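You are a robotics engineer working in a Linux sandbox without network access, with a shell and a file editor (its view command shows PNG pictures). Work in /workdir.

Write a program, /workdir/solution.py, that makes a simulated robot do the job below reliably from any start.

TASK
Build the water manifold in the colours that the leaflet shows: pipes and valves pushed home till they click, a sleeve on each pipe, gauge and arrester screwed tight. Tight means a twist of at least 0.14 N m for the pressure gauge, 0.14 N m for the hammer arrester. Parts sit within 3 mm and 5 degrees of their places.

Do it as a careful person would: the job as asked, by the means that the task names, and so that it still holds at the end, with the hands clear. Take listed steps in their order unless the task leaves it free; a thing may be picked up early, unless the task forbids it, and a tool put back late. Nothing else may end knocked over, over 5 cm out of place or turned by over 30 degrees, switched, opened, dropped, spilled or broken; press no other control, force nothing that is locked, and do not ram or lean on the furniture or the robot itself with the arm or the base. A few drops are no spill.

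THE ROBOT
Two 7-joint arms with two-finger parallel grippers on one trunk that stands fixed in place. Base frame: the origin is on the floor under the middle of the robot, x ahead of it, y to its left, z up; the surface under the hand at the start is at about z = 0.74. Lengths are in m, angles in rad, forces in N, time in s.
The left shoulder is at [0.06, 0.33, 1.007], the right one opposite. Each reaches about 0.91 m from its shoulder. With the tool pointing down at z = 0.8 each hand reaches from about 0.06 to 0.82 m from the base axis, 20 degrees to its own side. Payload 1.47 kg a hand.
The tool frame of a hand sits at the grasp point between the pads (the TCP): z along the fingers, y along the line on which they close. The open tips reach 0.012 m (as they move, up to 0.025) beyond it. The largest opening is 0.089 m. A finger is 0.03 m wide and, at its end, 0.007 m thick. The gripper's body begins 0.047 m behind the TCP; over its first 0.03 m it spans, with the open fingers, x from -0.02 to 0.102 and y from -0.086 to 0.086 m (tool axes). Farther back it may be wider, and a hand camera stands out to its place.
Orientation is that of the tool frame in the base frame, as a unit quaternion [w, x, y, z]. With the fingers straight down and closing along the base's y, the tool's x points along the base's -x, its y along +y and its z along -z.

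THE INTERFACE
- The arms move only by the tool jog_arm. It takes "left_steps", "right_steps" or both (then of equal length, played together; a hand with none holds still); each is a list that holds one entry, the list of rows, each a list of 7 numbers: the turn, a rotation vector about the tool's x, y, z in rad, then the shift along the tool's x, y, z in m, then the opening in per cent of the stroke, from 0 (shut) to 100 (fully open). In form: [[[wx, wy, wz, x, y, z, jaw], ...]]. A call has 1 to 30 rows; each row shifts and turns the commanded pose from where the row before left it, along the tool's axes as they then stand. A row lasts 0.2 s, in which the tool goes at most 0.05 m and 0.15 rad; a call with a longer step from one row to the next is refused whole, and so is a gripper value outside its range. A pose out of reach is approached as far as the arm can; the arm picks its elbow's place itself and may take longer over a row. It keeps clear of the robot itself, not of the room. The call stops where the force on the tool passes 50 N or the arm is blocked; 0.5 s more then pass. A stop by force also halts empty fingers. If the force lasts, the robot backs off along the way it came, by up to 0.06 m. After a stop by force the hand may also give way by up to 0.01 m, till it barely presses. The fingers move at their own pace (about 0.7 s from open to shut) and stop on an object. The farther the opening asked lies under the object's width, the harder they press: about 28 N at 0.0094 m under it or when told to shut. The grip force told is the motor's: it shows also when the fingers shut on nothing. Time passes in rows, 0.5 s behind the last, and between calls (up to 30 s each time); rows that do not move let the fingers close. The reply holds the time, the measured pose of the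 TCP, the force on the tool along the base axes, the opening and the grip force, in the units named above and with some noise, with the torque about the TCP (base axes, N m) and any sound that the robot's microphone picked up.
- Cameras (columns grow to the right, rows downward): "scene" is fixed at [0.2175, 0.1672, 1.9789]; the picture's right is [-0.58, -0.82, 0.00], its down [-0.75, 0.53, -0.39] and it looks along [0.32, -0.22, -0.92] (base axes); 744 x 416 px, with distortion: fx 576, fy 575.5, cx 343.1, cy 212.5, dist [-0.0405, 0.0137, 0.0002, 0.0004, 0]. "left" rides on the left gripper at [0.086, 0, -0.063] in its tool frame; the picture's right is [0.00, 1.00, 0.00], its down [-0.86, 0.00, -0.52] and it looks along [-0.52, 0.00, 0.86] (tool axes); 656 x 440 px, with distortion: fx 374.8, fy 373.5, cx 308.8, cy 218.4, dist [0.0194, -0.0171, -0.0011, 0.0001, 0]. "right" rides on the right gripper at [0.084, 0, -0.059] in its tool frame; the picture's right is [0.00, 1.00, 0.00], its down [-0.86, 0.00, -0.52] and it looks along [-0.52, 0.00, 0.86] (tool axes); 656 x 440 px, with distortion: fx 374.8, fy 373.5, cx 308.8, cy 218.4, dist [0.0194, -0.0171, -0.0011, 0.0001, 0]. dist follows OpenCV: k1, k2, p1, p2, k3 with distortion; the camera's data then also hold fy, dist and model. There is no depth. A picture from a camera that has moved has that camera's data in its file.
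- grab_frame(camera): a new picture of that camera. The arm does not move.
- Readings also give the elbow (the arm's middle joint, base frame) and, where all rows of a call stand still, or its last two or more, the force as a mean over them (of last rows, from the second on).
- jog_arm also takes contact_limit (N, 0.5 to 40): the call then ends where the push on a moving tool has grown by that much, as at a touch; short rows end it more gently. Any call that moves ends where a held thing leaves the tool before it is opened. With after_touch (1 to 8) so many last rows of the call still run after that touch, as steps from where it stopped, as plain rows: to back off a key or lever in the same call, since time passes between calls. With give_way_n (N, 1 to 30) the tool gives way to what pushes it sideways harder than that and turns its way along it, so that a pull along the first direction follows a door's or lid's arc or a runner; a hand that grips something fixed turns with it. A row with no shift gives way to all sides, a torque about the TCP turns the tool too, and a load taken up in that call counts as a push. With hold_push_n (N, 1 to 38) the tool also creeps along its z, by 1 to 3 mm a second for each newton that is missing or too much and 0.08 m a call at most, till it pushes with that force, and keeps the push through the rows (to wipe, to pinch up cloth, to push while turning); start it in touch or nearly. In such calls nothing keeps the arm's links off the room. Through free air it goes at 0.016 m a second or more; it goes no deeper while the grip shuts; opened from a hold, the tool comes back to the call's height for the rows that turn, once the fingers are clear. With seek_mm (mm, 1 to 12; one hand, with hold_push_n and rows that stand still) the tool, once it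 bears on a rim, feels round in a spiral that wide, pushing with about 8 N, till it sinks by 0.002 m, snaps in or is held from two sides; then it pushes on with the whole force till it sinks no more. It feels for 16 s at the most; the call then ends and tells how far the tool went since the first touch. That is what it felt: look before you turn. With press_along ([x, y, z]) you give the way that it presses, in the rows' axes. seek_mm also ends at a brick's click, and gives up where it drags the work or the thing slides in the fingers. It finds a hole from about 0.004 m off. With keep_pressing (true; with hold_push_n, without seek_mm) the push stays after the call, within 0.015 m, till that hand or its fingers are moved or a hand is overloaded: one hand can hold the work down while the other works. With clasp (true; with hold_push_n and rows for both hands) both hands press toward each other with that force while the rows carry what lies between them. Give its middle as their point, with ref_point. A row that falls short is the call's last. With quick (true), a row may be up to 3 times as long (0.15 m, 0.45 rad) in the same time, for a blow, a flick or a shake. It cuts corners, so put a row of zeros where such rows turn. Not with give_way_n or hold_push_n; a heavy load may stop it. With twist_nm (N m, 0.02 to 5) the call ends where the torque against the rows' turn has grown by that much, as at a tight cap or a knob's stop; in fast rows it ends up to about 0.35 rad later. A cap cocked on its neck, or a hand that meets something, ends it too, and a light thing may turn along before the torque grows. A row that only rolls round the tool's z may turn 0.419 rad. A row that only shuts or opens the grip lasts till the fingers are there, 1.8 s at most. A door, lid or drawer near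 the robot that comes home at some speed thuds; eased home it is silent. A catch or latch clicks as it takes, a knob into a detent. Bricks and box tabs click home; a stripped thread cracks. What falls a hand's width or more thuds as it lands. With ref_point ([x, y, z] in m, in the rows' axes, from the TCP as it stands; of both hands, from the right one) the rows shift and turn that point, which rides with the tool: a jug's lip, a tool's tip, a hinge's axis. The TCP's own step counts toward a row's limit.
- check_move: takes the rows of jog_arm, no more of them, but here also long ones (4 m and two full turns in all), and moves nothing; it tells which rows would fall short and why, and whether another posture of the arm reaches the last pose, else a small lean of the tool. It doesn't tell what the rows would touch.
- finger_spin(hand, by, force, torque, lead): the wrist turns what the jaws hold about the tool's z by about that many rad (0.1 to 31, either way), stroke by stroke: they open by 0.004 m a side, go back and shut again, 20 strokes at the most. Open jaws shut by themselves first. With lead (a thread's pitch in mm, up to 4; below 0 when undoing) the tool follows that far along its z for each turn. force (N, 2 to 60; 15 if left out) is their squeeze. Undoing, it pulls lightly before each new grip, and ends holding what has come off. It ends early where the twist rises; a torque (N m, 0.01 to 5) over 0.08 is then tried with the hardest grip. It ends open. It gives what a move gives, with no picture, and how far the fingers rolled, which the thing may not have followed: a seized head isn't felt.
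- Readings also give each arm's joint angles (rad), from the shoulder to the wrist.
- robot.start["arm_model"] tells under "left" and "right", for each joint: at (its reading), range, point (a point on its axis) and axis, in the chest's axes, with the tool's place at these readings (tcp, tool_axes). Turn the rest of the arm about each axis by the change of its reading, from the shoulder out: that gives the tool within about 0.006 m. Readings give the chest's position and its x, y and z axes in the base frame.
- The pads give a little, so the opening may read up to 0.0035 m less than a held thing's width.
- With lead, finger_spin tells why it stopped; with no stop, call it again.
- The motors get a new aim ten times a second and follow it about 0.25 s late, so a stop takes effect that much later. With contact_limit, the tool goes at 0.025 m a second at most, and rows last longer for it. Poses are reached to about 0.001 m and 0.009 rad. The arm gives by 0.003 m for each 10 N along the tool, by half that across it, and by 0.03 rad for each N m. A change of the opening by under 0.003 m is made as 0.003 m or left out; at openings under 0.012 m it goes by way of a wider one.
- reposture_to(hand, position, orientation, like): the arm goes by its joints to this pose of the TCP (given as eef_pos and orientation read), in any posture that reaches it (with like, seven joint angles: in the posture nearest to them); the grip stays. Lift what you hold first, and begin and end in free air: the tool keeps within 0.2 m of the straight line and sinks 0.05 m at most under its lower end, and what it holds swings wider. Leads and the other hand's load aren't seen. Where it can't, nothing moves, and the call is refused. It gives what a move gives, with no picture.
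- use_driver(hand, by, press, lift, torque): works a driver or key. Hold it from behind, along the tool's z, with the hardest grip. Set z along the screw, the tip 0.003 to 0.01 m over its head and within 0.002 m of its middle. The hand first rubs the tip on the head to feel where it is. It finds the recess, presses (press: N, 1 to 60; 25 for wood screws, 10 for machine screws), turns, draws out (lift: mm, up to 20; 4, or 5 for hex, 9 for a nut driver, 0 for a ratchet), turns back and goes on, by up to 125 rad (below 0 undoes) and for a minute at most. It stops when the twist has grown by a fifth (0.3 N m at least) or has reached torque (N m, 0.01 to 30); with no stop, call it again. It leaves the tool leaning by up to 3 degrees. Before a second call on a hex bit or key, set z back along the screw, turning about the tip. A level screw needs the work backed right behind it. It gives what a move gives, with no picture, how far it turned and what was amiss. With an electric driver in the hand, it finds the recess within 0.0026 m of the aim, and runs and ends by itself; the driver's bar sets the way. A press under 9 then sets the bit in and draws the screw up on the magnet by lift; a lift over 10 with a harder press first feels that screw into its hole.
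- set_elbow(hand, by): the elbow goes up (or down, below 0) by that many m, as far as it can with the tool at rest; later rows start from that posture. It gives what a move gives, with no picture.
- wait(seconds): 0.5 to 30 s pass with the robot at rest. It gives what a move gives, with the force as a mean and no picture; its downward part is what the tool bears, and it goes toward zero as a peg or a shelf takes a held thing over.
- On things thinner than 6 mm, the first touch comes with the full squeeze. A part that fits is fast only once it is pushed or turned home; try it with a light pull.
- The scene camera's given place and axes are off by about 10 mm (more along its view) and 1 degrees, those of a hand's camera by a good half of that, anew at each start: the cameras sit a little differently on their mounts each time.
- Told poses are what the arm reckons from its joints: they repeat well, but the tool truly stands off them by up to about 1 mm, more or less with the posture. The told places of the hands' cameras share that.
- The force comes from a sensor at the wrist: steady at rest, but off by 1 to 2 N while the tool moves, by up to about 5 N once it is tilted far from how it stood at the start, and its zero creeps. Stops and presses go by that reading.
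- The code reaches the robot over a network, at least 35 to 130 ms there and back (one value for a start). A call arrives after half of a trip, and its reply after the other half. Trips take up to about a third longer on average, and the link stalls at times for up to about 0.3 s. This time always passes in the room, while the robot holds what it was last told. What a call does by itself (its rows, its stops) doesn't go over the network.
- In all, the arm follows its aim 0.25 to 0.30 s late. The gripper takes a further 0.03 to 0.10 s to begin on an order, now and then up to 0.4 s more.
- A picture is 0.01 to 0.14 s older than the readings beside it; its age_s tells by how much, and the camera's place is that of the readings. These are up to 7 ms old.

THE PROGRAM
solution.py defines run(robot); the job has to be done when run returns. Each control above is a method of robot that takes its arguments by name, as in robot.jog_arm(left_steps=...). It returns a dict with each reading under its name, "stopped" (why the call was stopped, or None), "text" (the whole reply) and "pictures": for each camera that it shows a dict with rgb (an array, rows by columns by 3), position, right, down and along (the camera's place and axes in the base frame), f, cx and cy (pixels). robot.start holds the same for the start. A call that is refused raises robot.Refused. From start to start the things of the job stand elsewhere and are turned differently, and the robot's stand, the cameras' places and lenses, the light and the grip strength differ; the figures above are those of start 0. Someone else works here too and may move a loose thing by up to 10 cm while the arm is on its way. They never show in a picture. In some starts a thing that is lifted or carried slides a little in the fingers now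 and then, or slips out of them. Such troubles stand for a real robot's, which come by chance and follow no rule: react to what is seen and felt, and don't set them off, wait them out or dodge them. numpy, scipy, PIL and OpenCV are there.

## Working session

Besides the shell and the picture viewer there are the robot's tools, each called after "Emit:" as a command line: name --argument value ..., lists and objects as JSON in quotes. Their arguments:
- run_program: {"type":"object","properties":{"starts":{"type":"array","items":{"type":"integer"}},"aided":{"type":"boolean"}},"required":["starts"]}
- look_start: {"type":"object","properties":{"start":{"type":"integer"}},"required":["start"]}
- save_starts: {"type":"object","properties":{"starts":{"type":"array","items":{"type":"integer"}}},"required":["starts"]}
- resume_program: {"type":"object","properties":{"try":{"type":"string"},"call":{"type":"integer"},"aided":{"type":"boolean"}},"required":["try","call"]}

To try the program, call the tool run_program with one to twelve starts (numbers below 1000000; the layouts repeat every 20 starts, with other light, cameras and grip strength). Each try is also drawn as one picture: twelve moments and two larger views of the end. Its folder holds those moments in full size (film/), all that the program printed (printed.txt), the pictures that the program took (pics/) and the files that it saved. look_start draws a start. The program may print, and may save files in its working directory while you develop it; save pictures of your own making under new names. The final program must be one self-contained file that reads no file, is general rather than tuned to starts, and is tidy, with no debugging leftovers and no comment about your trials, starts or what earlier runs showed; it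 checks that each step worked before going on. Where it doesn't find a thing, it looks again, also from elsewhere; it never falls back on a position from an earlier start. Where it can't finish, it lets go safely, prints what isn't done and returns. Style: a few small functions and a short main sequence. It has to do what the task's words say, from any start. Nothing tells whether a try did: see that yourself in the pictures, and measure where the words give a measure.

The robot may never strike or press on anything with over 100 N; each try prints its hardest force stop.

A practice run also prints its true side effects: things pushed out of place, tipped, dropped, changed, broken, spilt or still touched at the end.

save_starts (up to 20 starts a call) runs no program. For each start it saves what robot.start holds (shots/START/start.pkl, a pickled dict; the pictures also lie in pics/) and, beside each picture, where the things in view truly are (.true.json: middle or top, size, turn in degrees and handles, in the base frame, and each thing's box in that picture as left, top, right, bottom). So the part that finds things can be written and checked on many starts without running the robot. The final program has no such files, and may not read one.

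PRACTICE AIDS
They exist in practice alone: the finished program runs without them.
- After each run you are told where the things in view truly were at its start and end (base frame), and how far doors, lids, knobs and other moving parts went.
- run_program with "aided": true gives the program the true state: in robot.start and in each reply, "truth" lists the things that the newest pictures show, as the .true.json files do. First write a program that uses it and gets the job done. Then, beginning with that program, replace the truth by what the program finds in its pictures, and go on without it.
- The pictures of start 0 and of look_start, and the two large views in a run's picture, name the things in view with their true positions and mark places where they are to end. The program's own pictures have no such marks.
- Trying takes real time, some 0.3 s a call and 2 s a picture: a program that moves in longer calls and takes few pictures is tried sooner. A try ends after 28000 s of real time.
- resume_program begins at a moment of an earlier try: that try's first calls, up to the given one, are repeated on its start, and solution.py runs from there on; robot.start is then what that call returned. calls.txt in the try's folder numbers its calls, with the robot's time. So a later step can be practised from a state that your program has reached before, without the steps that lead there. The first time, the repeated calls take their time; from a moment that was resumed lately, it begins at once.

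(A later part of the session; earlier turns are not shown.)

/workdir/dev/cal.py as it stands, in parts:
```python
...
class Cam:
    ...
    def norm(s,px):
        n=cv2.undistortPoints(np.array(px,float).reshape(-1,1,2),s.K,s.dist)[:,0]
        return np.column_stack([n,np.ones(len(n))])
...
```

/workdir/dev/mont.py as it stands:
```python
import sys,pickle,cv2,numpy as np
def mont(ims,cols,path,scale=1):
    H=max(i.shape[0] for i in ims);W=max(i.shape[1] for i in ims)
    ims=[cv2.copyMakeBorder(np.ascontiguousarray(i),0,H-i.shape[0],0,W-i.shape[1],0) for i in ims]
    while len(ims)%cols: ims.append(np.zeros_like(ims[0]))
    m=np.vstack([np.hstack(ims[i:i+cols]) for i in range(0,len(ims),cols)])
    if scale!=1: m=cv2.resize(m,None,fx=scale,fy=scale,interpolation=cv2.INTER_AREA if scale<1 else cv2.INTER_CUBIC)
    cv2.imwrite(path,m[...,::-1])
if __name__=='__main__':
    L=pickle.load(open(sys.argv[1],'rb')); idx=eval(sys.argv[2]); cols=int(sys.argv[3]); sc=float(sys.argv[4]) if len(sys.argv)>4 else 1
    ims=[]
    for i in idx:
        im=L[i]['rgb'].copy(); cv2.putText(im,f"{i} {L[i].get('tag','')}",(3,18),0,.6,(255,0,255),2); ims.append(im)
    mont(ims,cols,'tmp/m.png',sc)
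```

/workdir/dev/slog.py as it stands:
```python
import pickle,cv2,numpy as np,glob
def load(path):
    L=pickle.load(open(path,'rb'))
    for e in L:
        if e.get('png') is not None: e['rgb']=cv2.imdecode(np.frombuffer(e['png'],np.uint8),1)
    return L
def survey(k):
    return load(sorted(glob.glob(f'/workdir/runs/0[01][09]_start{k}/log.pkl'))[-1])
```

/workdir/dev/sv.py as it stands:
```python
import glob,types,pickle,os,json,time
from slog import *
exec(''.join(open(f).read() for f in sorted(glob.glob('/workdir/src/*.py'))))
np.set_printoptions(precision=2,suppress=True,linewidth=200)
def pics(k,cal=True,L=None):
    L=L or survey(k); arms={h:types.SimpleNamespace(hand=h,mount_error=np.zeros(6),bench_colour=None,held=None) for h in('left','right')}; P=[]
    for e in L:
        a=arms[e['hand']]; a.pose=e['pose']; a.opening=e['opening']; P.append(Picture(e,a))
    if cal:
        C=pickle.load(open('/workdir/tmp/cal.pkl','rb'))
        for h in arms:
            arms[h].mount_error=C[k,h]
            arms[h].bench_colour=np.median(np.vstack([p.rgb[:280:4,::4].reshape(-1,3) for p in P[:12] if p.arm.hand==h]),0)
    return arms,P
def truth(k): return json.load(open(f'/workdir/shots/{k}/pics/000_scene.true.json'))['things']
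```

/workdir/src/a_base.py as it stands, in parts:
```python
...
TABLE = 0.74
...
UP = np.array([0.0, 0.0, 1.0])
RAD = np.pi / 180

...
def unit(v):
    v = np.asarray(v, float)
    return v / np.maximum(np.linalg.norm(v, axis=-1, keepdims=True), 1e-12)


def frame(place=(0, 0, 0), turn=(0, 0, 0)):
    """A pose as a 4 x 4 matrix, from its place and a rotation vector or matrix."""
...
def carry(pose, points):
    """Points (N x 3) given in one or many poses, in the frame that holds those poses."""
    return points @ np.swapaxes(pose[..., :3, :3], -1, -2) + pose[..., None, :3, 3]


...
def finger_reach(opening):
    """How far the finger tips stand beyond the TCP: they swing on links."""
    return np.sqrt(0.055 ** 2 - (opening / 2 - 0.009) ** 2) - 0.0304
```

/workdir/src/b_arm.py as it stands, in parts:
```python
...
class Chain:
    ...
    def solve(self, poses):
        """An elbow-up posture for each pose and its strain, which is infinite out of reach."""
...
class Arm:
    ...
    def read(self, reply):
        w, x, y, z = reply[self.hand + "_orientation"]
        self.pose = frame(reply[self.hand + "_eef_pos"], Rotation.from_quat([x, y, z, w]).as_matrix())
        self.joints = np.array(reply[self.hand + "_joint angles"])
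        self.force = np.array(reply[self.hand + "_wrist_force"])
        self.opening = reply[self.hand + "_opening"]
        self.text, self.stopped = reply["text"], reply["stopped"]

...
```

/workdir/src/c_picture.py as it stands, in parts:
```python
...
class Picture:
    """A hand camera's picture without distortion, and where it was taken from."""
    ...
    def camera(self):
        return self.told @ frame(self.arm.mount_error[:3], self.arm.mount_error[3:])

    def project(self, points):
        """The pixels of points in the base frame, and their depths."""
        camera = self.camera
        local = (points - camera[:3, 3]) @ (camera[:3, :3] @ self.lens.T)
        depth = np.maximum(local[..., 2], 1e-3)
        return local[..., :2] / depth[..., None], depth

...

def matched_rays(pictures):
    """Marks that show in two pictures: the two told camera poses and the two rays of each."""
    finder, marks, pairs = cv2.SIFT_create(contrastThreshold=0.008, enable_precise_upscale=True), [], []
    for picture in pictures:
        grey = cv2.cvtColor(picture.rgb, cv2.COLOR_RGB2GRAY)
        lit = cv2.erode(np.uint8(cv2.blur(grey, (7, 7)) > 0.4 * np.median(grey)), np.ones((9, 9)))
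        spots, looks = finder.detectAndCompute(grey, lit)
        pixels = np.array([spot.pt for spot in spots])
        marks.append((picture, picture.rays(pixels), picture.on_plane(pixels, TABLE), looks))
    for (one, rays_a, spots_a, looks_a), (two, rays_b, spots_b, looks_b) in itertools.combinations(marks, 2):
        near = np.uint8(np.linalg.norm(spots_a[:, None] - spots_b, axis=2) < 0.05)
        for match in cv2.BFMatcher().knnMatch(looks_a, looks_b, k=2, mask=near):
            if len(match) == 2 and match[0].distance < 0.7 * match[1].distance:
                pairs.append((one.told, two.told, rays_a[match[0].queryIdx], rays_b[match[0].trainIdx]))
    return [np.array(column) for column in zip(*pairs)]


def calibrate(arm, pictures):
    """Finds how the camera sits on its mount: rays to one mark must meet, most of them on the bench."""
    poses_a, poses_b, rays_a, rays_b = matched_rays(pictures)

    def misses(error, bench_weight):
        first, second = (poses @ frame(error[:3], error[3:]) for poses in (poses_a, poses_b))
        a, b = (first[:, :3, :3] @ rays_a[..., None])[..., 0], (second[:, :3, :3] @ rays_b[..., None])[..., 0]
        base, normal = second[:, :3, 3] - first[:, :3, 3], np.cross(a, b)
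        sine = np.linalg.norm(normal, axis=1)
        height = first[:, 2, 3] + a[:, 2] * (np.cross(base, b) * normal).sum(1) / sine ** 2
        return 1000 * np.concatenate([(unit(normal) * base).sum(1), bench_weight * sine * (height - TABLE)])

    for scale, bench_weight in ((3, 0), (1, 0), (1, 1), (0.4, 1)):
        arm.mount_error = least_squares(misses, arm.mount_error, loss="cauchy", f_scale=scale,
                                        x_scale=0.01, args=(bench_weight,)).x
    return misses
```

View /workdir/tmp/m.png

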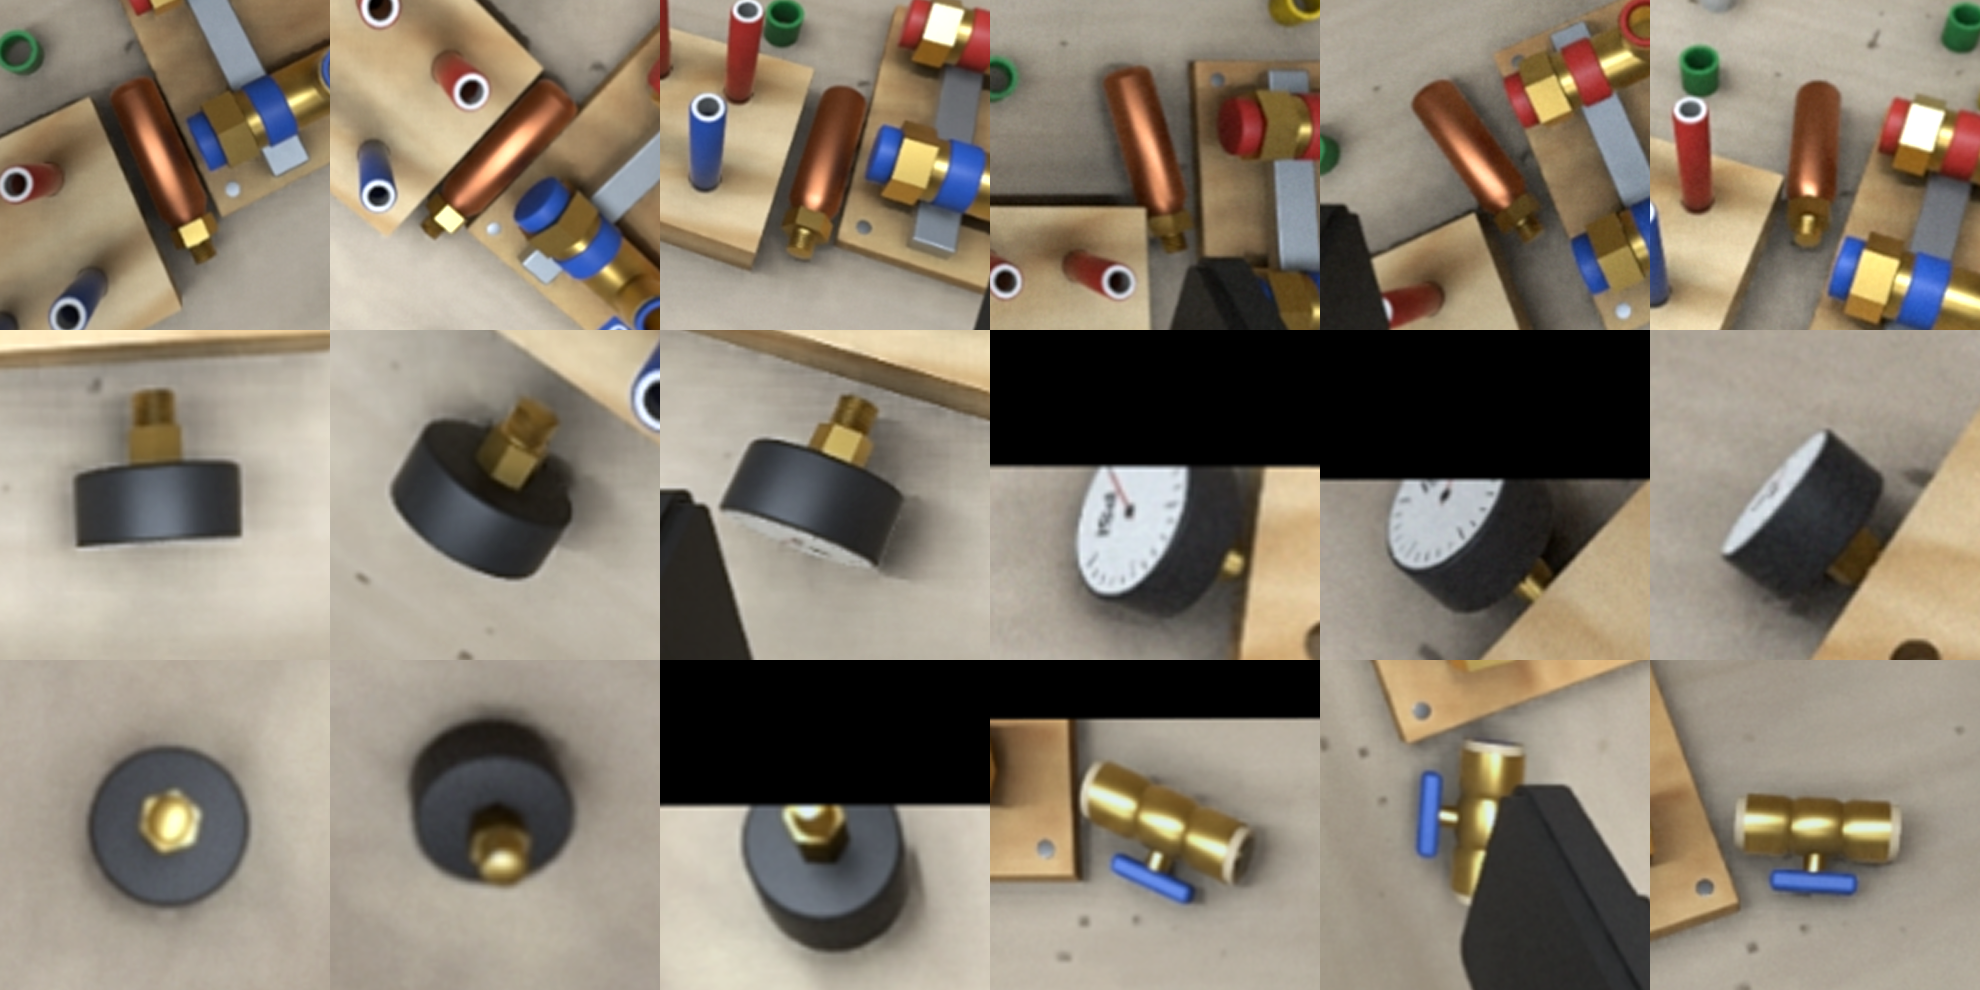

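```bash
cd /workdir && cat > src/d_shape.py <<'E'


# ---------------------------------------------------------------- shapes

class Prism:
    """A prism along the z of `pose`, given in mm; with many sides it is a cylinder."""

    def __init__(self, material, radius, low, high, sides=24, at=(0, 0, 0), turn=(0, 0, 0)):
        self.material, self.sides = material, sides
        self.pose = frame(np.array(at) / 1000, np.array(turn) * RAD)
        angles = 2 * np.pi * np.arange(sides) / sides
        flats = np.column_stack([np.cos(angles), np.sin(angles)])
        ring = (flats + np.roll(flats, 1, 0)) / (1 + np.cos(angles[1])) * radius
        self.low, self.high = (carry(self.pose, np.column_stack([ring, np.full(sides, z)]) / 1000) for z in (low, high))
        self.normals = np.vstack([np.column_stack([flats, 0 * angles]), -UP, UP]) @ self.pose[:3, :3].T
        self.offsets = (self.normals * np.vstack([self.low, self.low[0], self.high[0]])).sum(1)

    def entry(self, origins, ways):
        """How many `ways` from its origin each ray enters; infinite where it misses."""
        slope, depth = ways @ self.normals.T + 1e-12, self.offsets - origins @ self.normals.T
        enter = np.where(slope < 0, depth / slope, -np.inf).max(-1)
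        return np.where(enter < np.where(slope > 0, depth / slope, np.inf).min(-1), enter, np.inf)

    def skin(self, grain):
        """Rows of point, normal and area, spread over the faces."""
        rows = []
        for k in range(self.sides):
            across, along = self.low[(k + 1) % self.sides] - self.low[k], self.high[k] - self.low[k]
            points = (self.low[k] + spread(across, grain)[:, None] + spread(along, grain)).reshape(-1, 3)
            area = np.linalg.norm(np.cross(across, along)) / len(points)
            rows += [[*point, *self.normals[k], area] for point in points]
        sizes = np.ptp(self.low @ self.pose[:3, :3], axis=0)[:2, None] * self.pose[:3, :2].T
        grid = (spread(sizes[0], grain)[:, None] + spread(sizes[1], grain) - sizes.sum(0) / 2).reshape(-1, 3)
        area = np.linalg.norm(np.cross(*sizes)) / len(grid)
        for ring, normal in ((self.low, self.normals[-2]), (self.high, self.normals[-1])):
            points = grid + ring.mean(0)
            rows += [[*point, *normal, area] for point in points if np.all(self.normals @ point < self.offsets + 1e-6)]
        return np.array(rows)

    def edges(self, grain):
        """Rows of point, direction, the normals of the two faces that meet, and whether they meet sharply."""
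        rows = []
        for k, side in enumerate(self.normals[:-2]):
            after = (k + 1) % self.sides
            for a, b, other, sharp in ((self.low[k], self.low[after], self.normals[-2], True),
                                       (self.high[k], self.high[after], self.normals[-1], True),
                                       (self.low[k], self.high[k], self.normals[k - 1], self.sides == 4)):
                rows += [[*point, *unit(b - a), *side, *other, sharp] for point in a + spread(b - a, grain)]
        return np.array(rows)


def spread(span, grain):
    count = int(np.ceil(np.linalg.norm(span) / grain))
    return (np.arange(count)[:, None] + 0.5) / count * span


class Shape:
    """A rigid thing made of prisms."""
    SIGHTS = unit([[np.cos(2.4 * k) * np.sqrt(1 - z * z), np.sin(2.4 * k) * np.sqrt(1 - z * z), z]
                   for k, z in enumerate(np.linspace(-0.995, 0.995, 200))])

    def __init__(self, prisms, grain=0.003):
        self.prisms, self.grain = prisms, grain
        self.corners = np.vstack([ring for prism in prisms for ring in (prism.low, prism.high)])

    def hidden(self, points, ways):
        """Whether the shape itself stands between the points and an eye that lies `ways` from them."""
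        start = points + 20 * ways
        return np.any([prism.entry(start, -ways) < 20 - 5e-5 for prism in self.prisms], axis=0)

    def gather(self, sample):
        rows = [(sample(prism, self.grain), MATERIALS.index(prism.material)) for prism in self.prisms]
        return np.vstack([r for r, _ in rows]), np.concatenate([np.full(len(r), m) for r, m in rows])

    @cached_property
    def skin(self):
        return self.gather(Prism.skin)

    @cached_property
    def edges(self):
        return self.gather(Prism.edges)

    @cached_property
    def shown(self):
        """For each line of sight, the area that each point of the skin shows."""
        rows = self.skin[0]
        facing = np.maximum(0, self.SIGHTS @ rows[:, 3:6].T) * rows[:, 6] * 1e6
        for areas, sight in zip(facing, self.SIGHTS):
            areas[areas > 0] *= ~self.hidden(rows[areas > 0, :3], sight)
        return facing

    def outline(self, eye):
        """The visible edges: their points, directions, and materials."""
        rows, materials = self.edges
        ways = unit(eye - rows[:, :3])
        first, second = (ways * rows[:, 6:9]).sum(1) > 0, (ways * rows[:, 9:12]).sum(1) > 0
        keep = np.flatnonzero((first != second) | (first & (rows[:, 12] > 0)))
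        keep = keep[~self.hidden(rows[keep, :3] + 2e-4 * ways[keep], ways[keep])]
        return rows[keep, :3], rows[keep, 3:6], materials[keep]
E
cat > src/e_models.py <<'E'


def pipe_shape(colour):
    return Shape([Prism(colour, 8, -45, 45), Prism("white", 7.9, -45.1, 45.1), Prism("black", 5.2, -45.2, 45.2)])


def sleeve_shape(colour):
    return Shape([Prism(colour, 11.5, -10, 10), Prism("any", 8.6, -10.1, 10.1)], grain=0.002)


def valve_shape(colour):
    return Shape([Prism("brass", 13.5, -32, 32), Prism("any", 12.3, -35, 35), Prism(colour, 9, 34, 35.3),
                  Prism("any", 8.5, -35.1, -34), Prism("brass", 3.5, 12, 21, 12, turn=(0, -90, 0)),
                  Prism(colour, 4.5, -18, 18, 12, at=(-24.5, 0, 0))])


def gauge_shape(_):
    return Shape([Prism("brass", 6.6, -34, -23), Prism("brass", 8.5, -23, -10), Prism("black", 25, -10, 10),
                  Prism("white", 23.5, 9, 10.3)])


def arrester_shape(_):
    return Shape([Prism("brass", 6.6, -52, -41), Prism("brass", 11.5, -41, -31), Prism("copper", 11, -31, -22),
                  Prism("copper", 13, -22, 52)])


def board_shape():
    prisms = [Prism("wood", (85, 170), 0, 12, 4)]
    for x, colour in ((45, "red"), (-45, "blue")):
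        along = dict(at=(x, 0, 46), turn=(-90, 0, 0))
        prisms += [Prism("brass", 16, -125, 125, **along), Prism("brass", 19, -140, -125, **along),
                   Prism("brass", 21, 130, 150, **along), Prism(colour, 16, 150, 162, **along),
                   Prism(colour, 17.5, 102, 120, **along), Prism(colour, 17.5, -88, -70, **along),
                   Prism("brass", 11.2, 50, 72, at=(x, -105, 0)), Prism("any", 7.3, 71, 72.1, at=(x, -105, 0))]
        for y in (90, 30, -30):
            prisms += [Prism("brass", 13, 50, 79, at=(x, y, 0)), Prism(colour, 12.5, 79, 84, at=(x, y, 0)),
                       Prism("any", 9.5, 83, 84.1, at=(x, y, 0))]
    return Shape(prisms, grain=0.008)


def rack_shape():
    holes = [Prism("any", 8.5, 29, 30.1, at=(x, y, 0)) for x in (-28, 28) for y in (-72, -24, 24, 72)]
    return Shape([Prism("wood", (60, 105), 0, 30, 4), *holes], grain=0.008)
E
sed -i 's/^RAD = np.pi \/ 180$/RAD = np.pi \/ 180\nMATERIALS = ["red", "blue", "green", "yellow", "orange", "white", "brass", "copper", "black", "wood", "bench", "any"]/' src/a_base.py
cat >> dev/sv.py <<'E'
from mont import mont
def overlay(p,things,centre,r,s=400,gain=True):
    (px,),(d,)=p.project(np.array([centre])); h=r*375/d; k=s/2/h
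    M=np.array([[1/k,0,px[0]-h],[0,1/k,px[1]-h]])
    im=cv2.warpAffine(p.rgb,M,(s,s),flags=cv2.INTER_CUBIC|cv2.WARP_INVERSE_MAP)
    im=np.clip(im/p.arm.bench_colour*(180,170,155),0,255).astype(np.uint8)
    for sh,T in things:
        pts,dirs,m=sh.outline((np.linalg.inv(T)@p.camera)[:3,3])
        if not len(pts): continue
        for u in (p.project(carry(T,pts))[0]-px+h)*k: cv2.circle(im,(int(u[0]*16),int(u[1]*16)),16,(0,255,255),-1,cv2.LINE_AA,4)
    return im
def old(run):
    L=pickle.load(open(f'/workdir/runs/{run}_start0/log.pkl','rb'))
    for e in L: e['pose']=frame(e['p'],e['R']); e['opening']=e['open']
    arms,P0=pics(0); P=[]
    for e in L:
        a=arms[e['hand']]; a.pose=e['pose']; a.opening=e['opening']; P.append(Picture(e,a)); P[-1].tag=e.get('tag','')
    return P
E
cd dev && cat > x.py <<'E'
from sv import *
for r in ('004','005','006','007','008'):
    print(r,[(i,p.arm.hand[0],p.tag) for i,p in enumerate(old(r))])
arms,P=pics(0)
B=board_shape(); T=frame((.6394,-.160,TABLE))
B.grain=.004
ims=[overlay(P[i],[(B,T)],c,.1,650) for i,c in ((8,(.64,-.07,.79)),(8,(.64,-.25,.79)),(11,(.64,-.07,.79)),(11,(.64,-.25,.79)),(10,(.64,-.07,.79)),(10,(.64,-.25,.79)))]
mont(ims,3,'../tmp/m.png',1)
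E
python3 x.py
```

```text
004 [(0, 'r', ''), (1, 'r', ''), (2, 'r', ''), (3, 'r', ''), (4, 'r', ''), (5, 'r', ''), (6, 'r', ''), (7, 'r', ''), (8, 'r', ''), (9, 'r', ''), (10, 'r', ''), (11, 'r', ''), (12, 'r', ''), (13, 'r', ''), (14, 'r', ''), (15, 'r', ''), (16, 'r', ''), (17, 'l', ''), (18, 'l', ''), (19, 'l', ''), (20, 'l', ''), (21, 'l', ''), (22, 'l', ''), (23, 'l', ''), (24, 'l', ''), (25, 'l', ''), (26, 'l', ''), (27, 'l', ''), (28, 'l', ''), (29, 'l', ''), (30, 'l', ''), (31, 'l', ''), (32, 'l', '')]
005 [(0, 'r', 'pre'), (1, 'r', 'held'), (2, 'r', 'over'), (3, 'r', ''), (4, 'r', ''), (5, 'r', 'pipe in'), (6, 'r', 'sl'), (7, 'r', 'held'), (8, 'r', 'over'), (9, 'r', ''), (10, 'r', 'sleeve on'), (11, 'r', 'valve'), (12, 'r', 'grip'), (13, 'r', 'held'), (14, 'r', 'turned'), (15, 'r', 'down'), (16, 'r', 'stood')]
006 [(0, 'r', 'sl'), (1, 'r', 'held'), (2, 'r', 'over'), (3, 'r', ''), (4, 'r', 'sleeve on'), (5, 'r', 'valve'), (6, 'r', 'held'), (7, 'r', 'over'), (8, 'r', ''), (9, 'r', 'valve on'), (10, 'l', 'gauge'), (11, 'l', 'held'), (12, 'l', 'put'), (13, 'r', ''), (14, 'r', 'gauge'), (15, 'r', 'held'), (16, 'r', 'over'), (17, 'r', 'touch')]
007 [(0, 'r', 'in'), (1, 'r', 'spin'), (2, 'r', 'spin'), (3, 'r', 'spin'), (4, 'r', 'spin'), (5, 'r', 'spin'), (6, 'r', '')]
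008 [(0, 'l', 'arr'), (1, 'l', 'held'), (2, 'l', 'down'), (3, 'l', 'stood'), (4, 'r', ''), (5, 'r', 'arr'), (6, 'r', 'held'), (7, 'r', 'over'), (8, 'r', 'touch'), (9, 'r', 'seek'), (10, 'r', 'spin'), (11, 'r', '')]
```

View /workdir/tmp/m.png

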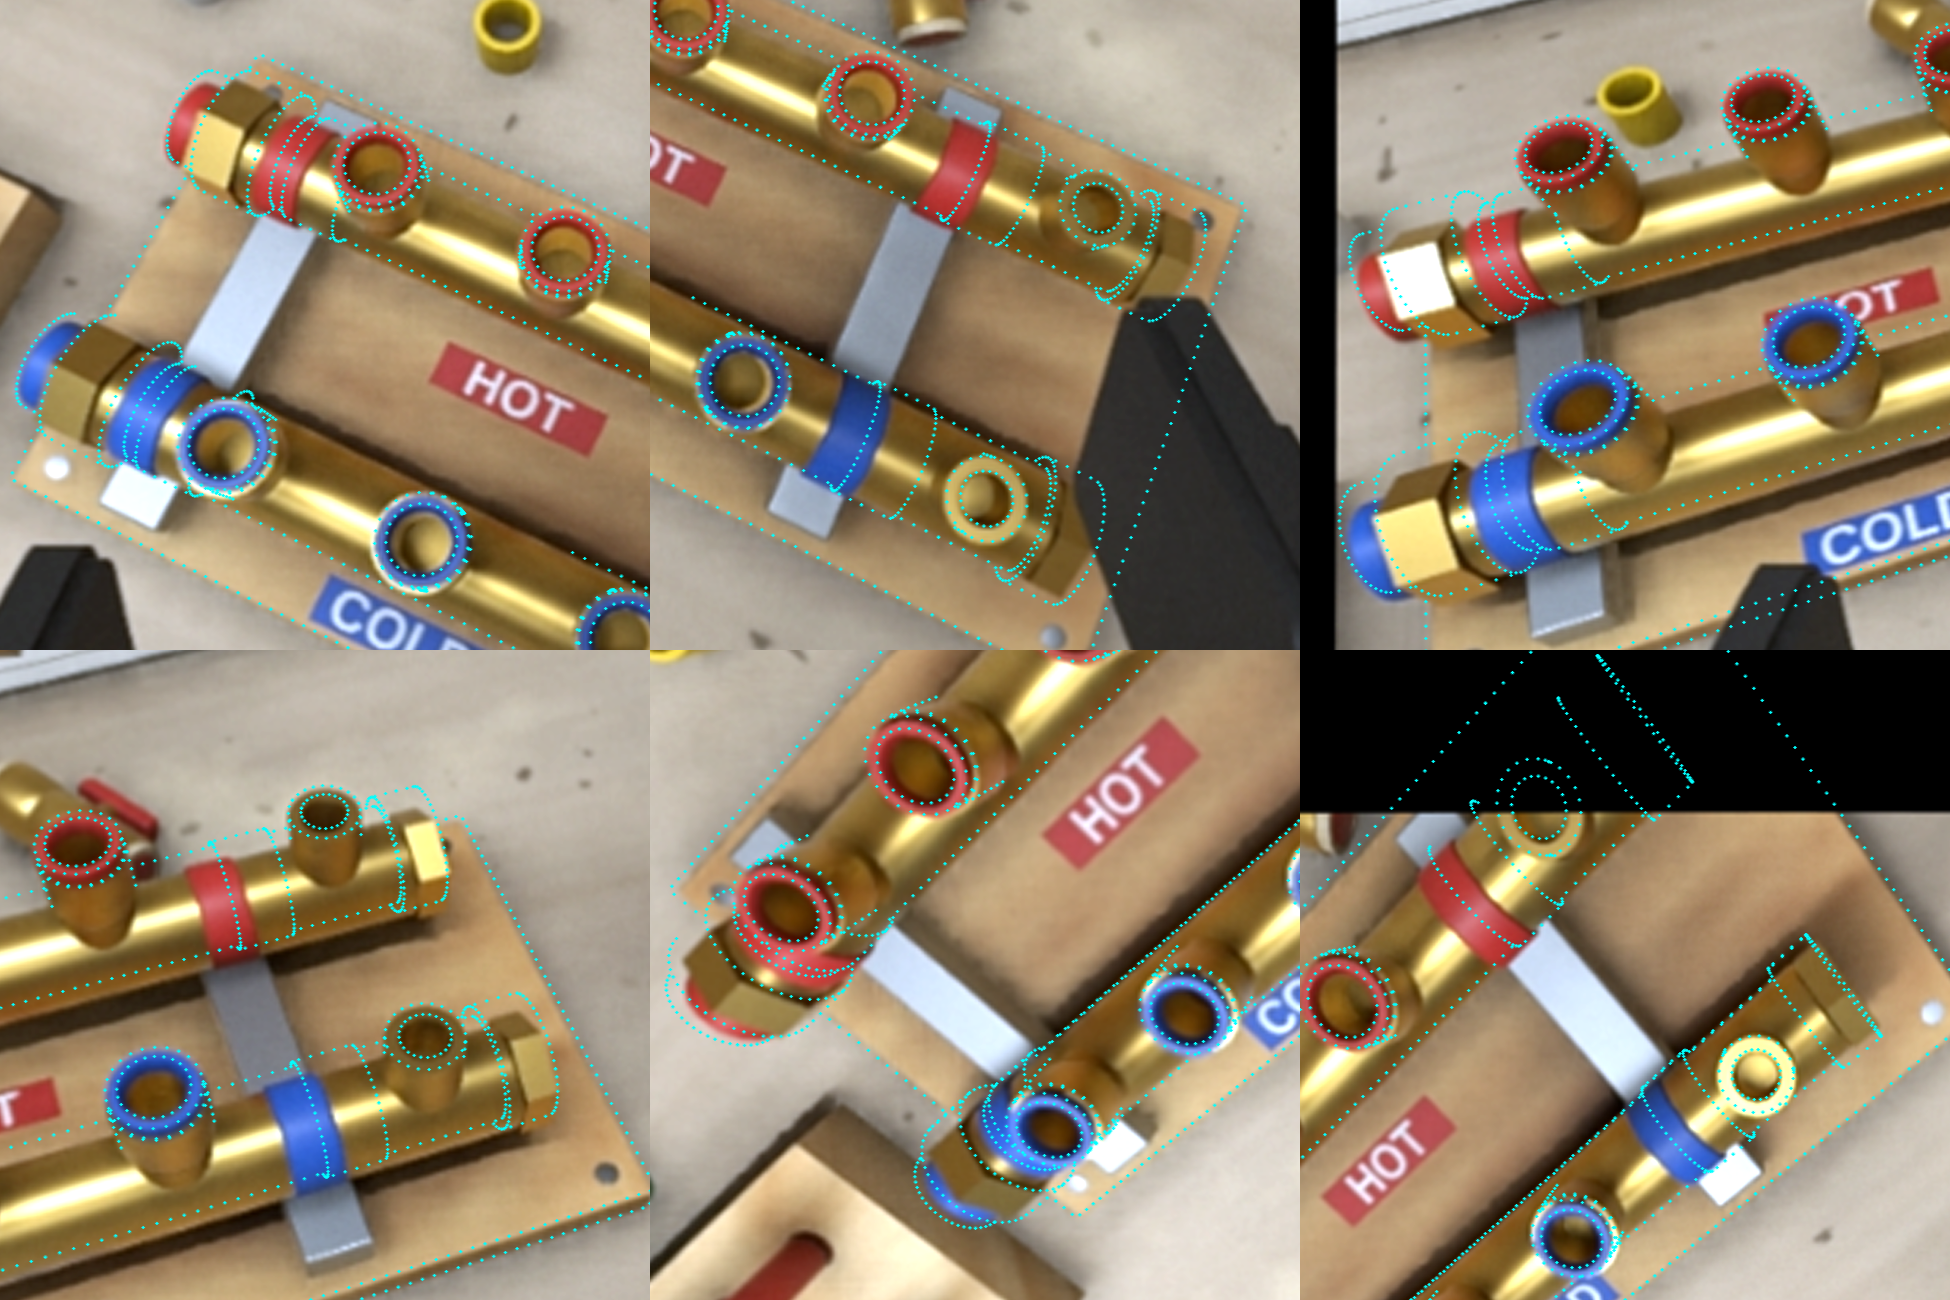

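```bash
cd /workdir && python3 - <<'E'
s=open('src/e_models.py').read()
a=s.index('        along = dict'); b=s.index('                   Prism("brass", 11.2')
s=s[:a]+'''        along = dict(at=(x, 0, 39), turn=(-90, 0, 0))
        prisms += [Prism("brass", 16, -128, 138, **along), Prism("brass", 18, -138, -128, **along),
                   Prism("brass", 20, 138, 157, **along), Prism(colour, 14.5, 157, 168, **along),
                   Prism(colour, 17.5, 114, 130, **along), Prism(colour, 17.5, -76, -60, **along),
'''+s[b:]
open('src/e_models.py','w').write(s)
E
cd dev && cat > x.py <<'E'
from sv import *
D={}
def add(name,p,pts):
    px,d=p.project(pts); u,v=np.round(px).astype(int).T
    ok=(u>3)&(u<650)&(v>3)&(v<435)&~((v>280)&((u<190)|(u>425)))
    if ok.any(): D.setdefault(name,[]).append(p.rgb[v[ok],u[ok]]/p.arm.bench_colour)
    return ok.sum()
a=np.linspace(0,6.28,24); ring=np.column_stack([np.cos(a),np.sin(a),0*a])
rng=np.random.default_rng(0)
S=[]
for k in range(20):
    arms,P=pics(k); P=P[:12]
    for t in truth(k):
        c=np.array(t['centre'])
        if 'sleeve' in t['name']:
            D['s']=[]
            for p in P:
                w=unit(p.camera[:3,3]-c)
                add('s',p,c+ring*.010+UP*.01)
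                if w[2]<.85: add('s',p,c+ring[ring@w>.3]*.0115)
            x=np.vstack(D.pop('s')); m=np.median(x,0); u,v=np.log(m[0]/m[1]),np.log(m[2]/m[1])
            n='green' if u<-.4 else 'orange' if u>.4 else 'yellow' if v<-.4 else 'white'
            D.setdefault(n,[]).append(x)
        if 'pipe' in t['name']:
            for p in P:
                w=unit(p.camera[:3,3]-c); D['s']=[]
                if w[2]<.9 and add('s',p,np.vstack([c+ring[ring@unit(w*[1,1,0])>.6]*.008+UP*z for z in(0,.02)])):
                    x=D['s'][0]; m=np.median(x,0); D.setdefault('red' if m[0]>m[2] else 'blue',[]).append(x)
                D.pop('s')
        if 'valve' in t['name'] and c[2]<.76:
            y=t['yaw']*RAD; ax=np.array([np.cos(y),np.sin(y),0]); h=np.array([np.sin(y),-np.cos(y),0]); c0=c-.0075*h; c0[2]=.7535
            for p in P:
                w=unit(p.camera[:3,3]-c); s=unit(np.cross(w,ax))
                add('brass',p,c0+rng.uniform(-.027,.027,(30,1))*ax+rng.uniform(-.0105,.0105,(30,1))*s)
                D['s']=[]
                if w[2]>.85 and add('s',p,c0+h*.0237-UP*.006+np.linspace(-.013,.013,12)[:,None]*ax):
                    x=D['s'][0]; m=np.median(x,0); D.setdefault('red' if m[0]>m[2] else 'blue',[]).append(x)
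                D.pop('s')
    pc=np.mean([t['centre'] for t in truth(k) if 'pipe' in t['name']],0); y=[t['yaw'] for t in truth(k) if 'pipe' in t['name']][0]*RAD
    for p in P:
        add('wood',p,pc*[1,1,0]+UP*.77-rng.uniform(.065,.085,(30,1))*[np.cos(y),np.sin(y),0]+rng.uniform(-.05,.05,(30,1))*[np.sin(y),-np.cos(y),0])
        add('bench',p,np.column_stack([rng.uniform(.34,.84,100),rng.uniform(-.55,.45,100),np.full(100,.74)])[lambda:0 if 0 else slice(None)] if 0 else (lambda q:q[abs(q[:,0]-.62)>.16])(np.column_stack([rng.uniform(.34,.84,100),rng.uniform(-.55,.45,100),np.full(100,.74)])))
        if k==0:
            add('copper',p,np.array([.679,.23,.753])+rng.uniform(-1,1,(200,3))*[.008,.025,0])
            add('wood',p,np.array([.6394,-.16,.752])+rng.uniform(-1,1,(60,3))*[.012,.02,0]+[-.01,.06,0])
        if k==2: add('black',p,np.array([.468,.088,.76])+ring*.018)
        if k==14: add('copper',p,np.array([.69,.24,.753])+rng.uniform(-1,1,(200,3))*[.02,.004,0])
D={n:np.vstack(v) for n,v in D.items()}
pickle.dump(D,open('../tmp/col.pkl','wb'))
ims=[]
for n,x in D.items():
    l=np.log(x+.1); u=l[:,0]-l[:,1]; v=l[:,1]-l[:,2]; w=l.mean(1)
    for A,B,ra,rb in((u,v,(-1.6,1.6),(-1.4,1.8)),(np.hypot(u,v),w,(0,2),(-2,1))):
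        H=np.histogram2d(B,A,120,[rb,ra])[0][::-1]; im=cv2.resize((255*(H/H.max())**.4).astype(np.uint8),None,fx=2,fy=2,interpolation=0); im=np.dstack([im]*3)
        cv2.line(im,(120,0),(120,239),(0,90,0)); yy=int(240*rb[1]/(rb[1]-rb[0])); cv2.line(im,(0,yy),(239,yy),(0,90,0)); cv2.rectangle(im,(0,0),(239,239),(90,0,0))
        cv2.putText(im,n,(3,18),0,.6,(255,0,255),1); ims.append(im)
    hue=np.degrees(np.arctan2(v,u))%360; 
    print(n,len(x),'hue',np.percentile(hue,[10,50,90]),'sat',np.percentile(np.hypot(u,v),[10,50,90]),'w',np.percentile(w,[10,50,90]))
mont(ims,8,'../tmp/m.png')
E
python3 x.py 2>&1 | grep -v Warn
```

```text
white 5020 hue [ 38.32 234.11 240.56] sat [0.07 0.14 0.37] w [-0.31  0.22  0.48]
green 4065 hue [146.2  152.87 159.04] sat [0.34 0.61 0.88] w [-0.93 -0.44 -0.13]
orange 1290 hue [31.86 43.66 51.83] sat [0.33 0.58 0.84] w [-0.77 -0.23  0.  ]
yellow 2421 hue [81.92 85.94 87.17] sat [0.4  0.75 1.16] w [-0.67 -0.1   0.13]
blue 1145 hue [238.16 246.02 257.41] sat [0.21 0.56 0.78] w [-0.7  -0.52 -0.32]
red 3503 hue [  6.31  70.84 238.52] sat [0.12 0.57 0.85] w [-0.84 -0.63 -0.08]
brass 8843 hue [ 64.77  78.16 249.79] sat [0.03 0.46 0.73] w [-0.81 -0.44  0.14]
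wood 2356 hue [55.28 66.44 77.36] sat [0.11 0.18 0.28] w [-0.25  0.13  0.31]
bench 2465 hue [ 82.67 213.77 261.79] sat [0.01 0.02 0.04] w [-0.01  0.15  0.27]
copper 2327 hue [30.47 35.39 43.21] sat [0.28 0.47 0.61] w [-0.83 -0.44  0.27]
black 88 hue [187.97 237.96 245.16] sat [0.15 0.17 0.19] w [-0.78 -0.53 -0.19]
```

View /workdir/tmp/m.png

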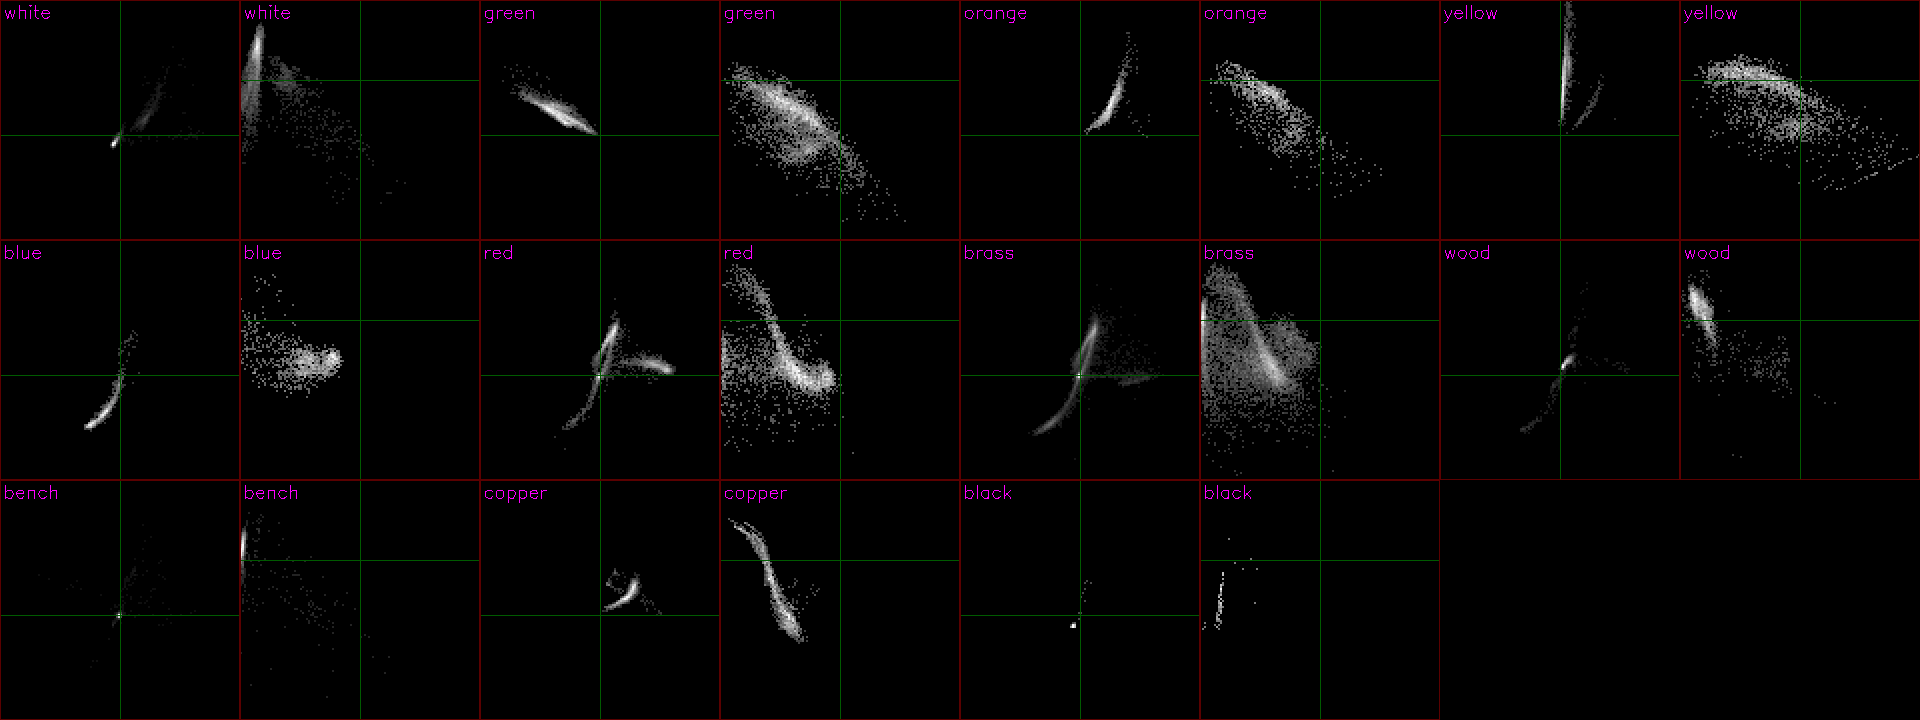

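```bash
cd /workdir && python3 - <<'E'
s=open('src/a_base.py').read()
a=s.index('MATERIALS ='); b=s.index('\n',a)
s=s[:a]+'''
# Ranges of hue, saturation and brightness, in pictures that are balanced to a grey bench.
PALETTE = {
    "red": (-25, 12, 0.30, 2, 0.15, 3), "orange": (12, 34, 0.40, 2, 0.25, 3), "copper": (8, 30, 0.25, 2, 0.15, 3),
    "brass": (35, 60, 0.33, 2, 0.12, 3), "yellow": (49, 70, 0.40, 2, 0.25, 3), "green": (95, 175, 0.25, 2, 0.10, 3),
    "blue": (200, 250, 0.36, 2, 0.15, 3), "white": (185, 260, 0.07, 0.30, 0.55, 3),
    "black": (150, 300, 0.08, 0.45, -1, 0.70), "wood": (20, 50, 0.12, 0.45, 0.4, 3),
    "bench": (-90, 450, -1, 0.07, 0.4, 3)}
MATERIALS = [*PALETTE, "any"]'''+s[b:]
open('src/a_base.py','w').write(s)
s=open('src/c_picture.py').read()
a=s.index('\n\ndef matched_rays')
s=s[:a]+'''
    @cached_property
    def evidence(self):
        """For each material, how much each pixel speaks for (up to 100) or against it."""
        colours = np.float32(cv2.GaussianBlur(np.float32(self.rgb), (0, 0), 0.6) / self.arm.bench_colour)
        hue, saturation, brightness = cv2.split(cv2.cvtColor(colours, cv2.COLOR_RGB2HSV))
        values = np.array([(hue + 45) % 360 - 45, saturation, brightness])
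        maps = np.zeros((len(MATERIALS), *hue.shape), np.int8)
        for layer, ranges in zip(maps, np.reshape([*PALETTE.values()], (-1, 3, 2, 1, 1))):
            inside = np.minimum(values - ranges[:, 0], ranges[:, 1] - values) * [[[30]], [[3000]], [[1200]]]
            layer[:] = np.clip(inside.min(0), -100, 100)
        return maps

    @cached_property
    def clear(self):
        """The pixels that neither the fingers cover nor known things account for."""
        clear = np.zeros(self.rgb.shape[:2], bool)
        clear[3:-3, 3:-3] = True
        for prism in finger_shape(self.opening).prisms:
            clear &= ~self.covered(prism, self.tool)
        return clear

    def covered(self, prism, pose):
        pixels, depths = self.project(carry(pose, np.vstack([prism.low, prism.high])))
        mask = np.zeros(self.rgb.shape[:2], np.uint8)
        if depths.min() > 0.005:
            hull = cv2.convexHull(np.int32(np.round(pixels)))
            cv2.polylines(cv2.fillConvexPoly(mask, hull, 1), [hull], True, 1, 5)
        return mask > 0

    def account_for(self, shape, pose):
        for prism in shape.prisms:
            self.clear &= ~(self.covered(prism, pose) & (self.evidence[MATERIALS.index(prism.material)] > -50))

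    def index(self, pixels):
        height, width = self.clear.shape
        return np.int32(np.clip(pixels[..., 1] + 0.5, 0, height - 1)), np.int32(np.clip(pixels[..., 0] + 0.5, 0, width - 1))
'''+s[a:]
s=s.replace("    return misses\n","    arm.bench_colour = np.median(np.vstack([picture.rgb[:280:4, ::4] for picture in pictures]), axis=(0, 1))\n")
open('src/c_picture.py','w').write(s)
E
cat >> src/e_models.py <<'E'


def finger_shape(opening):
    tip, half = 1000 * finger_reach(opening), 500 * opening
    return Shape([Prism("black", (15.5, thick / 2), tip - back, tip - front, 4, at=(0, side * (half + thick / 2), 0))
                  for side in (1, -1) for thick, front, back in ((7.5, 0, 14), (14, 14, 40), (24, 40, 55), (45, 55, 75))],
                 grain=0.004)
E
cat > src/f_fit.py <<'E'


# ---------------------------------------------------------------- fitting shapes to pictures

DICE = np.random.default_rng(0)


def nudged(poses, steps):
    """Poses shifted and turned about their own origins, along the base axes."""
    result = np.array(np.broadcast_to(poses, (*steps.shape[:-1], 4, 4)))
    turns = Rotation.from_rotvec(steps[..., 3:].reshape(-1, 3)).as_matrix().reshape(*steps.shape[:-1], 3, 3)
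    result[..., :3, :3] = turns @ result[..., :3, :3]
    result[..., :3, 3] += steps[..., :3]
    return result


def support(shape, poses, pictures, count=400):
    """For each pose: the area (mm2) that agrees with the pictures less that which doesn't, and the area seen."""
    rows, materials = shape.skin
    some = np.flatnonzero((materials != MATERIALS.index("any")) & shape.shown.any(0))
    stride = max(1, len(some) / count)
    some = some[np.int32(np.arange(0, len(some) - 0.5, stride))]
    points, shown = carry(poses, rows[some, :3]), shape.shown[:, some] * stride
    gain, seen = np.zeros((2, len(poses)))
    for picture in pictures:
        near = np.flatnonzero(np.all(np.abs(picture.project(poses[:, :3, 3])[0] - picture.lens[:2, 2]) < 480, axis=1))
        sights = ((picture.camera[:3, 3] - poses[near, None, :3, 3]) @ poses[near, :3, :3])[:, 0]
        v, u = picture.index(picture.project(points[near])[0])
        areas = shown[np.argmax(sights @ shape.SIGHTS.T, axis=1)] * picture.clear[v, u]
        gain[near] += (areas * picture.evidence[materials[some], v, u]).sum(1) / 100
        seen[near] += areas.sum(1)
    return gain, seen


def search(shape, poses, pictures, play):
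    """The best pose near any of those given; `play` scales the shifts and turns that are tried."""
    poses = poses[np.argsort(-support(shape, poses, pictures, 120)[0])]
    for keep, scale in ((24, 1), (12, 0.7), (6, 0.5), (3, 0.3), (2, 0.2), (1, 0.1)):
        poses = poses[:keep]
        steps = DICE.normal(size=(len(poses), 240 // max(len(poses), 2), 6)) * play * scale
        steps[:, 0] = 0
        tried = nudged(poses[:, None], steps)
        gains = support(shape, tried.reshape(-1, 4, 4), pictures)[0].reshape(tried.shape[:2])
        poses = tried[np.arange(len(poses)), gains.argmax(1)][np.argsort(-gains.max(1))]
    return poses[0]


def edge_offsets(shape, pose, picture, span):
    """Points of the outline, their normals in the picture, how far along these (px) an edge shows, and how clearly."""
    points, ways, materials = shape.outline((np.linalg.inv(pose) @ picture.camera)[:3, 3])
    pixels, depths = picture.project(carry(pose, points))
    along = picture.project(carry(pose, points + 1e-4 * ways))[0] - pixels
    normals = unit(along[:, ::-1] * (1, -1))
    reach = np.clip(span * picture.lens[0, 0] / np.median(depths), 1.2, 12)
    steps = np.arange(-np.ceil(reach) - 3, np.ceil(reach) + 3.1, 0.5)
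    lines = np.float32(pixels[:, None] + steps[:, None] * normals[:, None])
    colours = cv2.remap(np.float32(picture.rgb), lines, None, cv2.INTER_LINEAR) / picture.arm.bench_colour
    change = np.linalg.norm(colours[:, 4:] - colours[:, :-4], axis=2)
    v, u = picture.index(lines)
    own = picture.evidence[materials[:, None], v, u]
    fits = 0.6 + 0.004 * np.maximum(own[:, 8:], own[:, :-8])
    before, peak, after = change[:, 1:-3], change[:, 2:-2], change[:, 3:-1]
    worth = (peak > before) * (peak >= after) * np.sqrt(peak) * fits * np.exp(-(steps[4:-4] / reach) ** 2)
    best = np.arange(len(points)), worth.argmax(1)
    offsets = steps[4:-4][best[1]] + 0.25 * ((after - before) / np.maximum(2 * peak - before - after, 1e-6))[best]
    clarity = np.minimum(worth[best] / 0.5, 1) ** 2 * picture.clear[v, u].all(1) * np.linalg.norm(along, axis=1) * depths / 0.0375
    return points, normals, offsets, clarity * (worth[best] > 0.1)


def polish(shape, pose, pictures, play, spans=(0.003, 0.002, 0.001, 0.001)):
    """Moves the pose, as far as `play` lets it, till the shape's outline lies on the pictures' edges."""
    step = np.zeros(6)
    for span in spans:
        now = nudged(pose, step * play)
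        probes = nudged(pose, (step + 0.01 * np.eye(6)) * play)
        rates, offsets, weights = [], [], []
        for picture in pictures:
            points, normals, offset, clarity = edge_offsets(shape, now, picture, span)
            moved = picture.project(carry(probes, points))[0] - picture.project(carry(now, points))[0]
            rates, offsets, weights = rates + [100 * (moved * normals).sum(2).T], offsets + [offset], weights + [clarity]
        rates, offsets, weights = np.vstack(rates), np.concatenate(offsets), np.concatenate(weights)
        change = np.zeros(6)
        for scale in (400 * span, 0.8, 0.5):
            weighted = rates.T * weights * 0.2 / (1 + ((offsets - rates @ change) / (0.3 + scale)) ** 2)
            change = np.linalg.solve(weighted @ rates + np.eye(6), weighted @ offsets - step)
        step += change
    return nudged(pose, step * play)
E
cd dev && cat > x.py <<'E'
from sv import *
# pipes + sleeves from truth: polish and compare
sl=sleeve_shape('any'); pp=pipe_shape('any')
for k in range(0,20,2):
    arms,P=pics(k); out=[]
    for h in('left','right'):
        E=[]
        for t in truth(k):
            if 'valve' in t['name']: continue
            c=np.array(t['centre']); T=frame(c); sh=sl if 'sleeve' in t['name'] else pp
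            V=[p for p in P[:12] if p.arm.hand==h and p.clear[p.index(p.project(c)[0])]]
            if len(V)<3: continue
            R=polish(sh,T,V,np.array([.004,.004,.004,0,0,0])); E.append([sh is sl,*(R[:3,3]-c)*1000])
        E=np.array(E)
        if len(E): print(k,h,[ (int(m.sum()),E[m,1:].mean(0),E[m,1:].std(0)) for m in(E[:,0]==1,E[:,0]==0) if m.any()])
E
python3 x.py | sed 's/array//g'
```

```text
0 left [(4, ([-0.5 ,  1.63, -0.5 ]), ([0.26, 0.23, 0.12])), (6, ([ 0.05,  0.75, -0.77]), ([0.22, 0.1 , 0.48]))]
0 right [(1, ([-1.46,  0.68, -1.12]), ([0., 0., 0.]))]
2 left [(5, ([-0.29,  0.46,  0.24]), ([0.21, 0.35, 0.23])), (6, ([-0.08,  0.24,  0.37]), ([0.52, 0.18, 0.75]))]
2 right [(1, ([-1.29,  0.82, -0.41]), ([0., 0., 0.]))]
4 left [(5, ([-0.84,  0.43, -0.45]), ([0.22, 0.2 , 0.13])), (6, ([-0.04,  0.16, -0.82]), ([0.34, 0.28, 0.45]))]
6 left [(6, ([ 1.81, -0.36, -0.54]), ([0.22, 0.34, 0.33])), (5, ([ 1.14, -0.3 ,  0.14]), ([0.2 , 0.09, 0.45]))]
8 left [(4, ([ 1.29, -1.39, -1.02]), ([0.32, 0.34, 0.36])), (5, ([ 0.9 , -0.41, -0.6 ]), ([0.49, 0.37, 0.42]))]
10 left [(6, ([-0.58,  1.21, -0.4 ]), ([0.37, 0.44, 0.14])), (6, ([-0.02,  0.4 , -0.93]), ([0.37, 0.28, 0.7 ]))]
10 right [(1, ([ 0.85, -0.91, -0.35]), ([0., 0., 0.]))]
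12 left [(5, ([-0.17,  1.03, -0.5 ]), ([0.23, 0.2 , 0.19])), (5, ([-0.05,  0.6 , -0.11]), ([0.57, 0.48, 0.53]))]
12 right [(1, ([-0.82,  0.31, -1.15]), ([0., 0., 0.]))]
14 left [(5, ([-1.16, -0.63, -0.51]), ([0.2 , 0.35, 0.11])), (5, ([-0.4 , -0.4 , -0.71]), ([0.13, 0.05, 0.39]))]
16 left [(4, ([-0.14, -1.2 , -0.48]), ([0.28, 1.11, 0.35])), (5, ([-0.32, -1.36, -0.48]), ([0.2 , 0.15, 0.25]))]
18 left [(6, ([-2.03,  0.75, -0.15]), ([0.15, 0.48, 0.24])), (6, ([-1.23,  0.5 , -0.45]), ([0.28, 0.35, 0.56]))]
```

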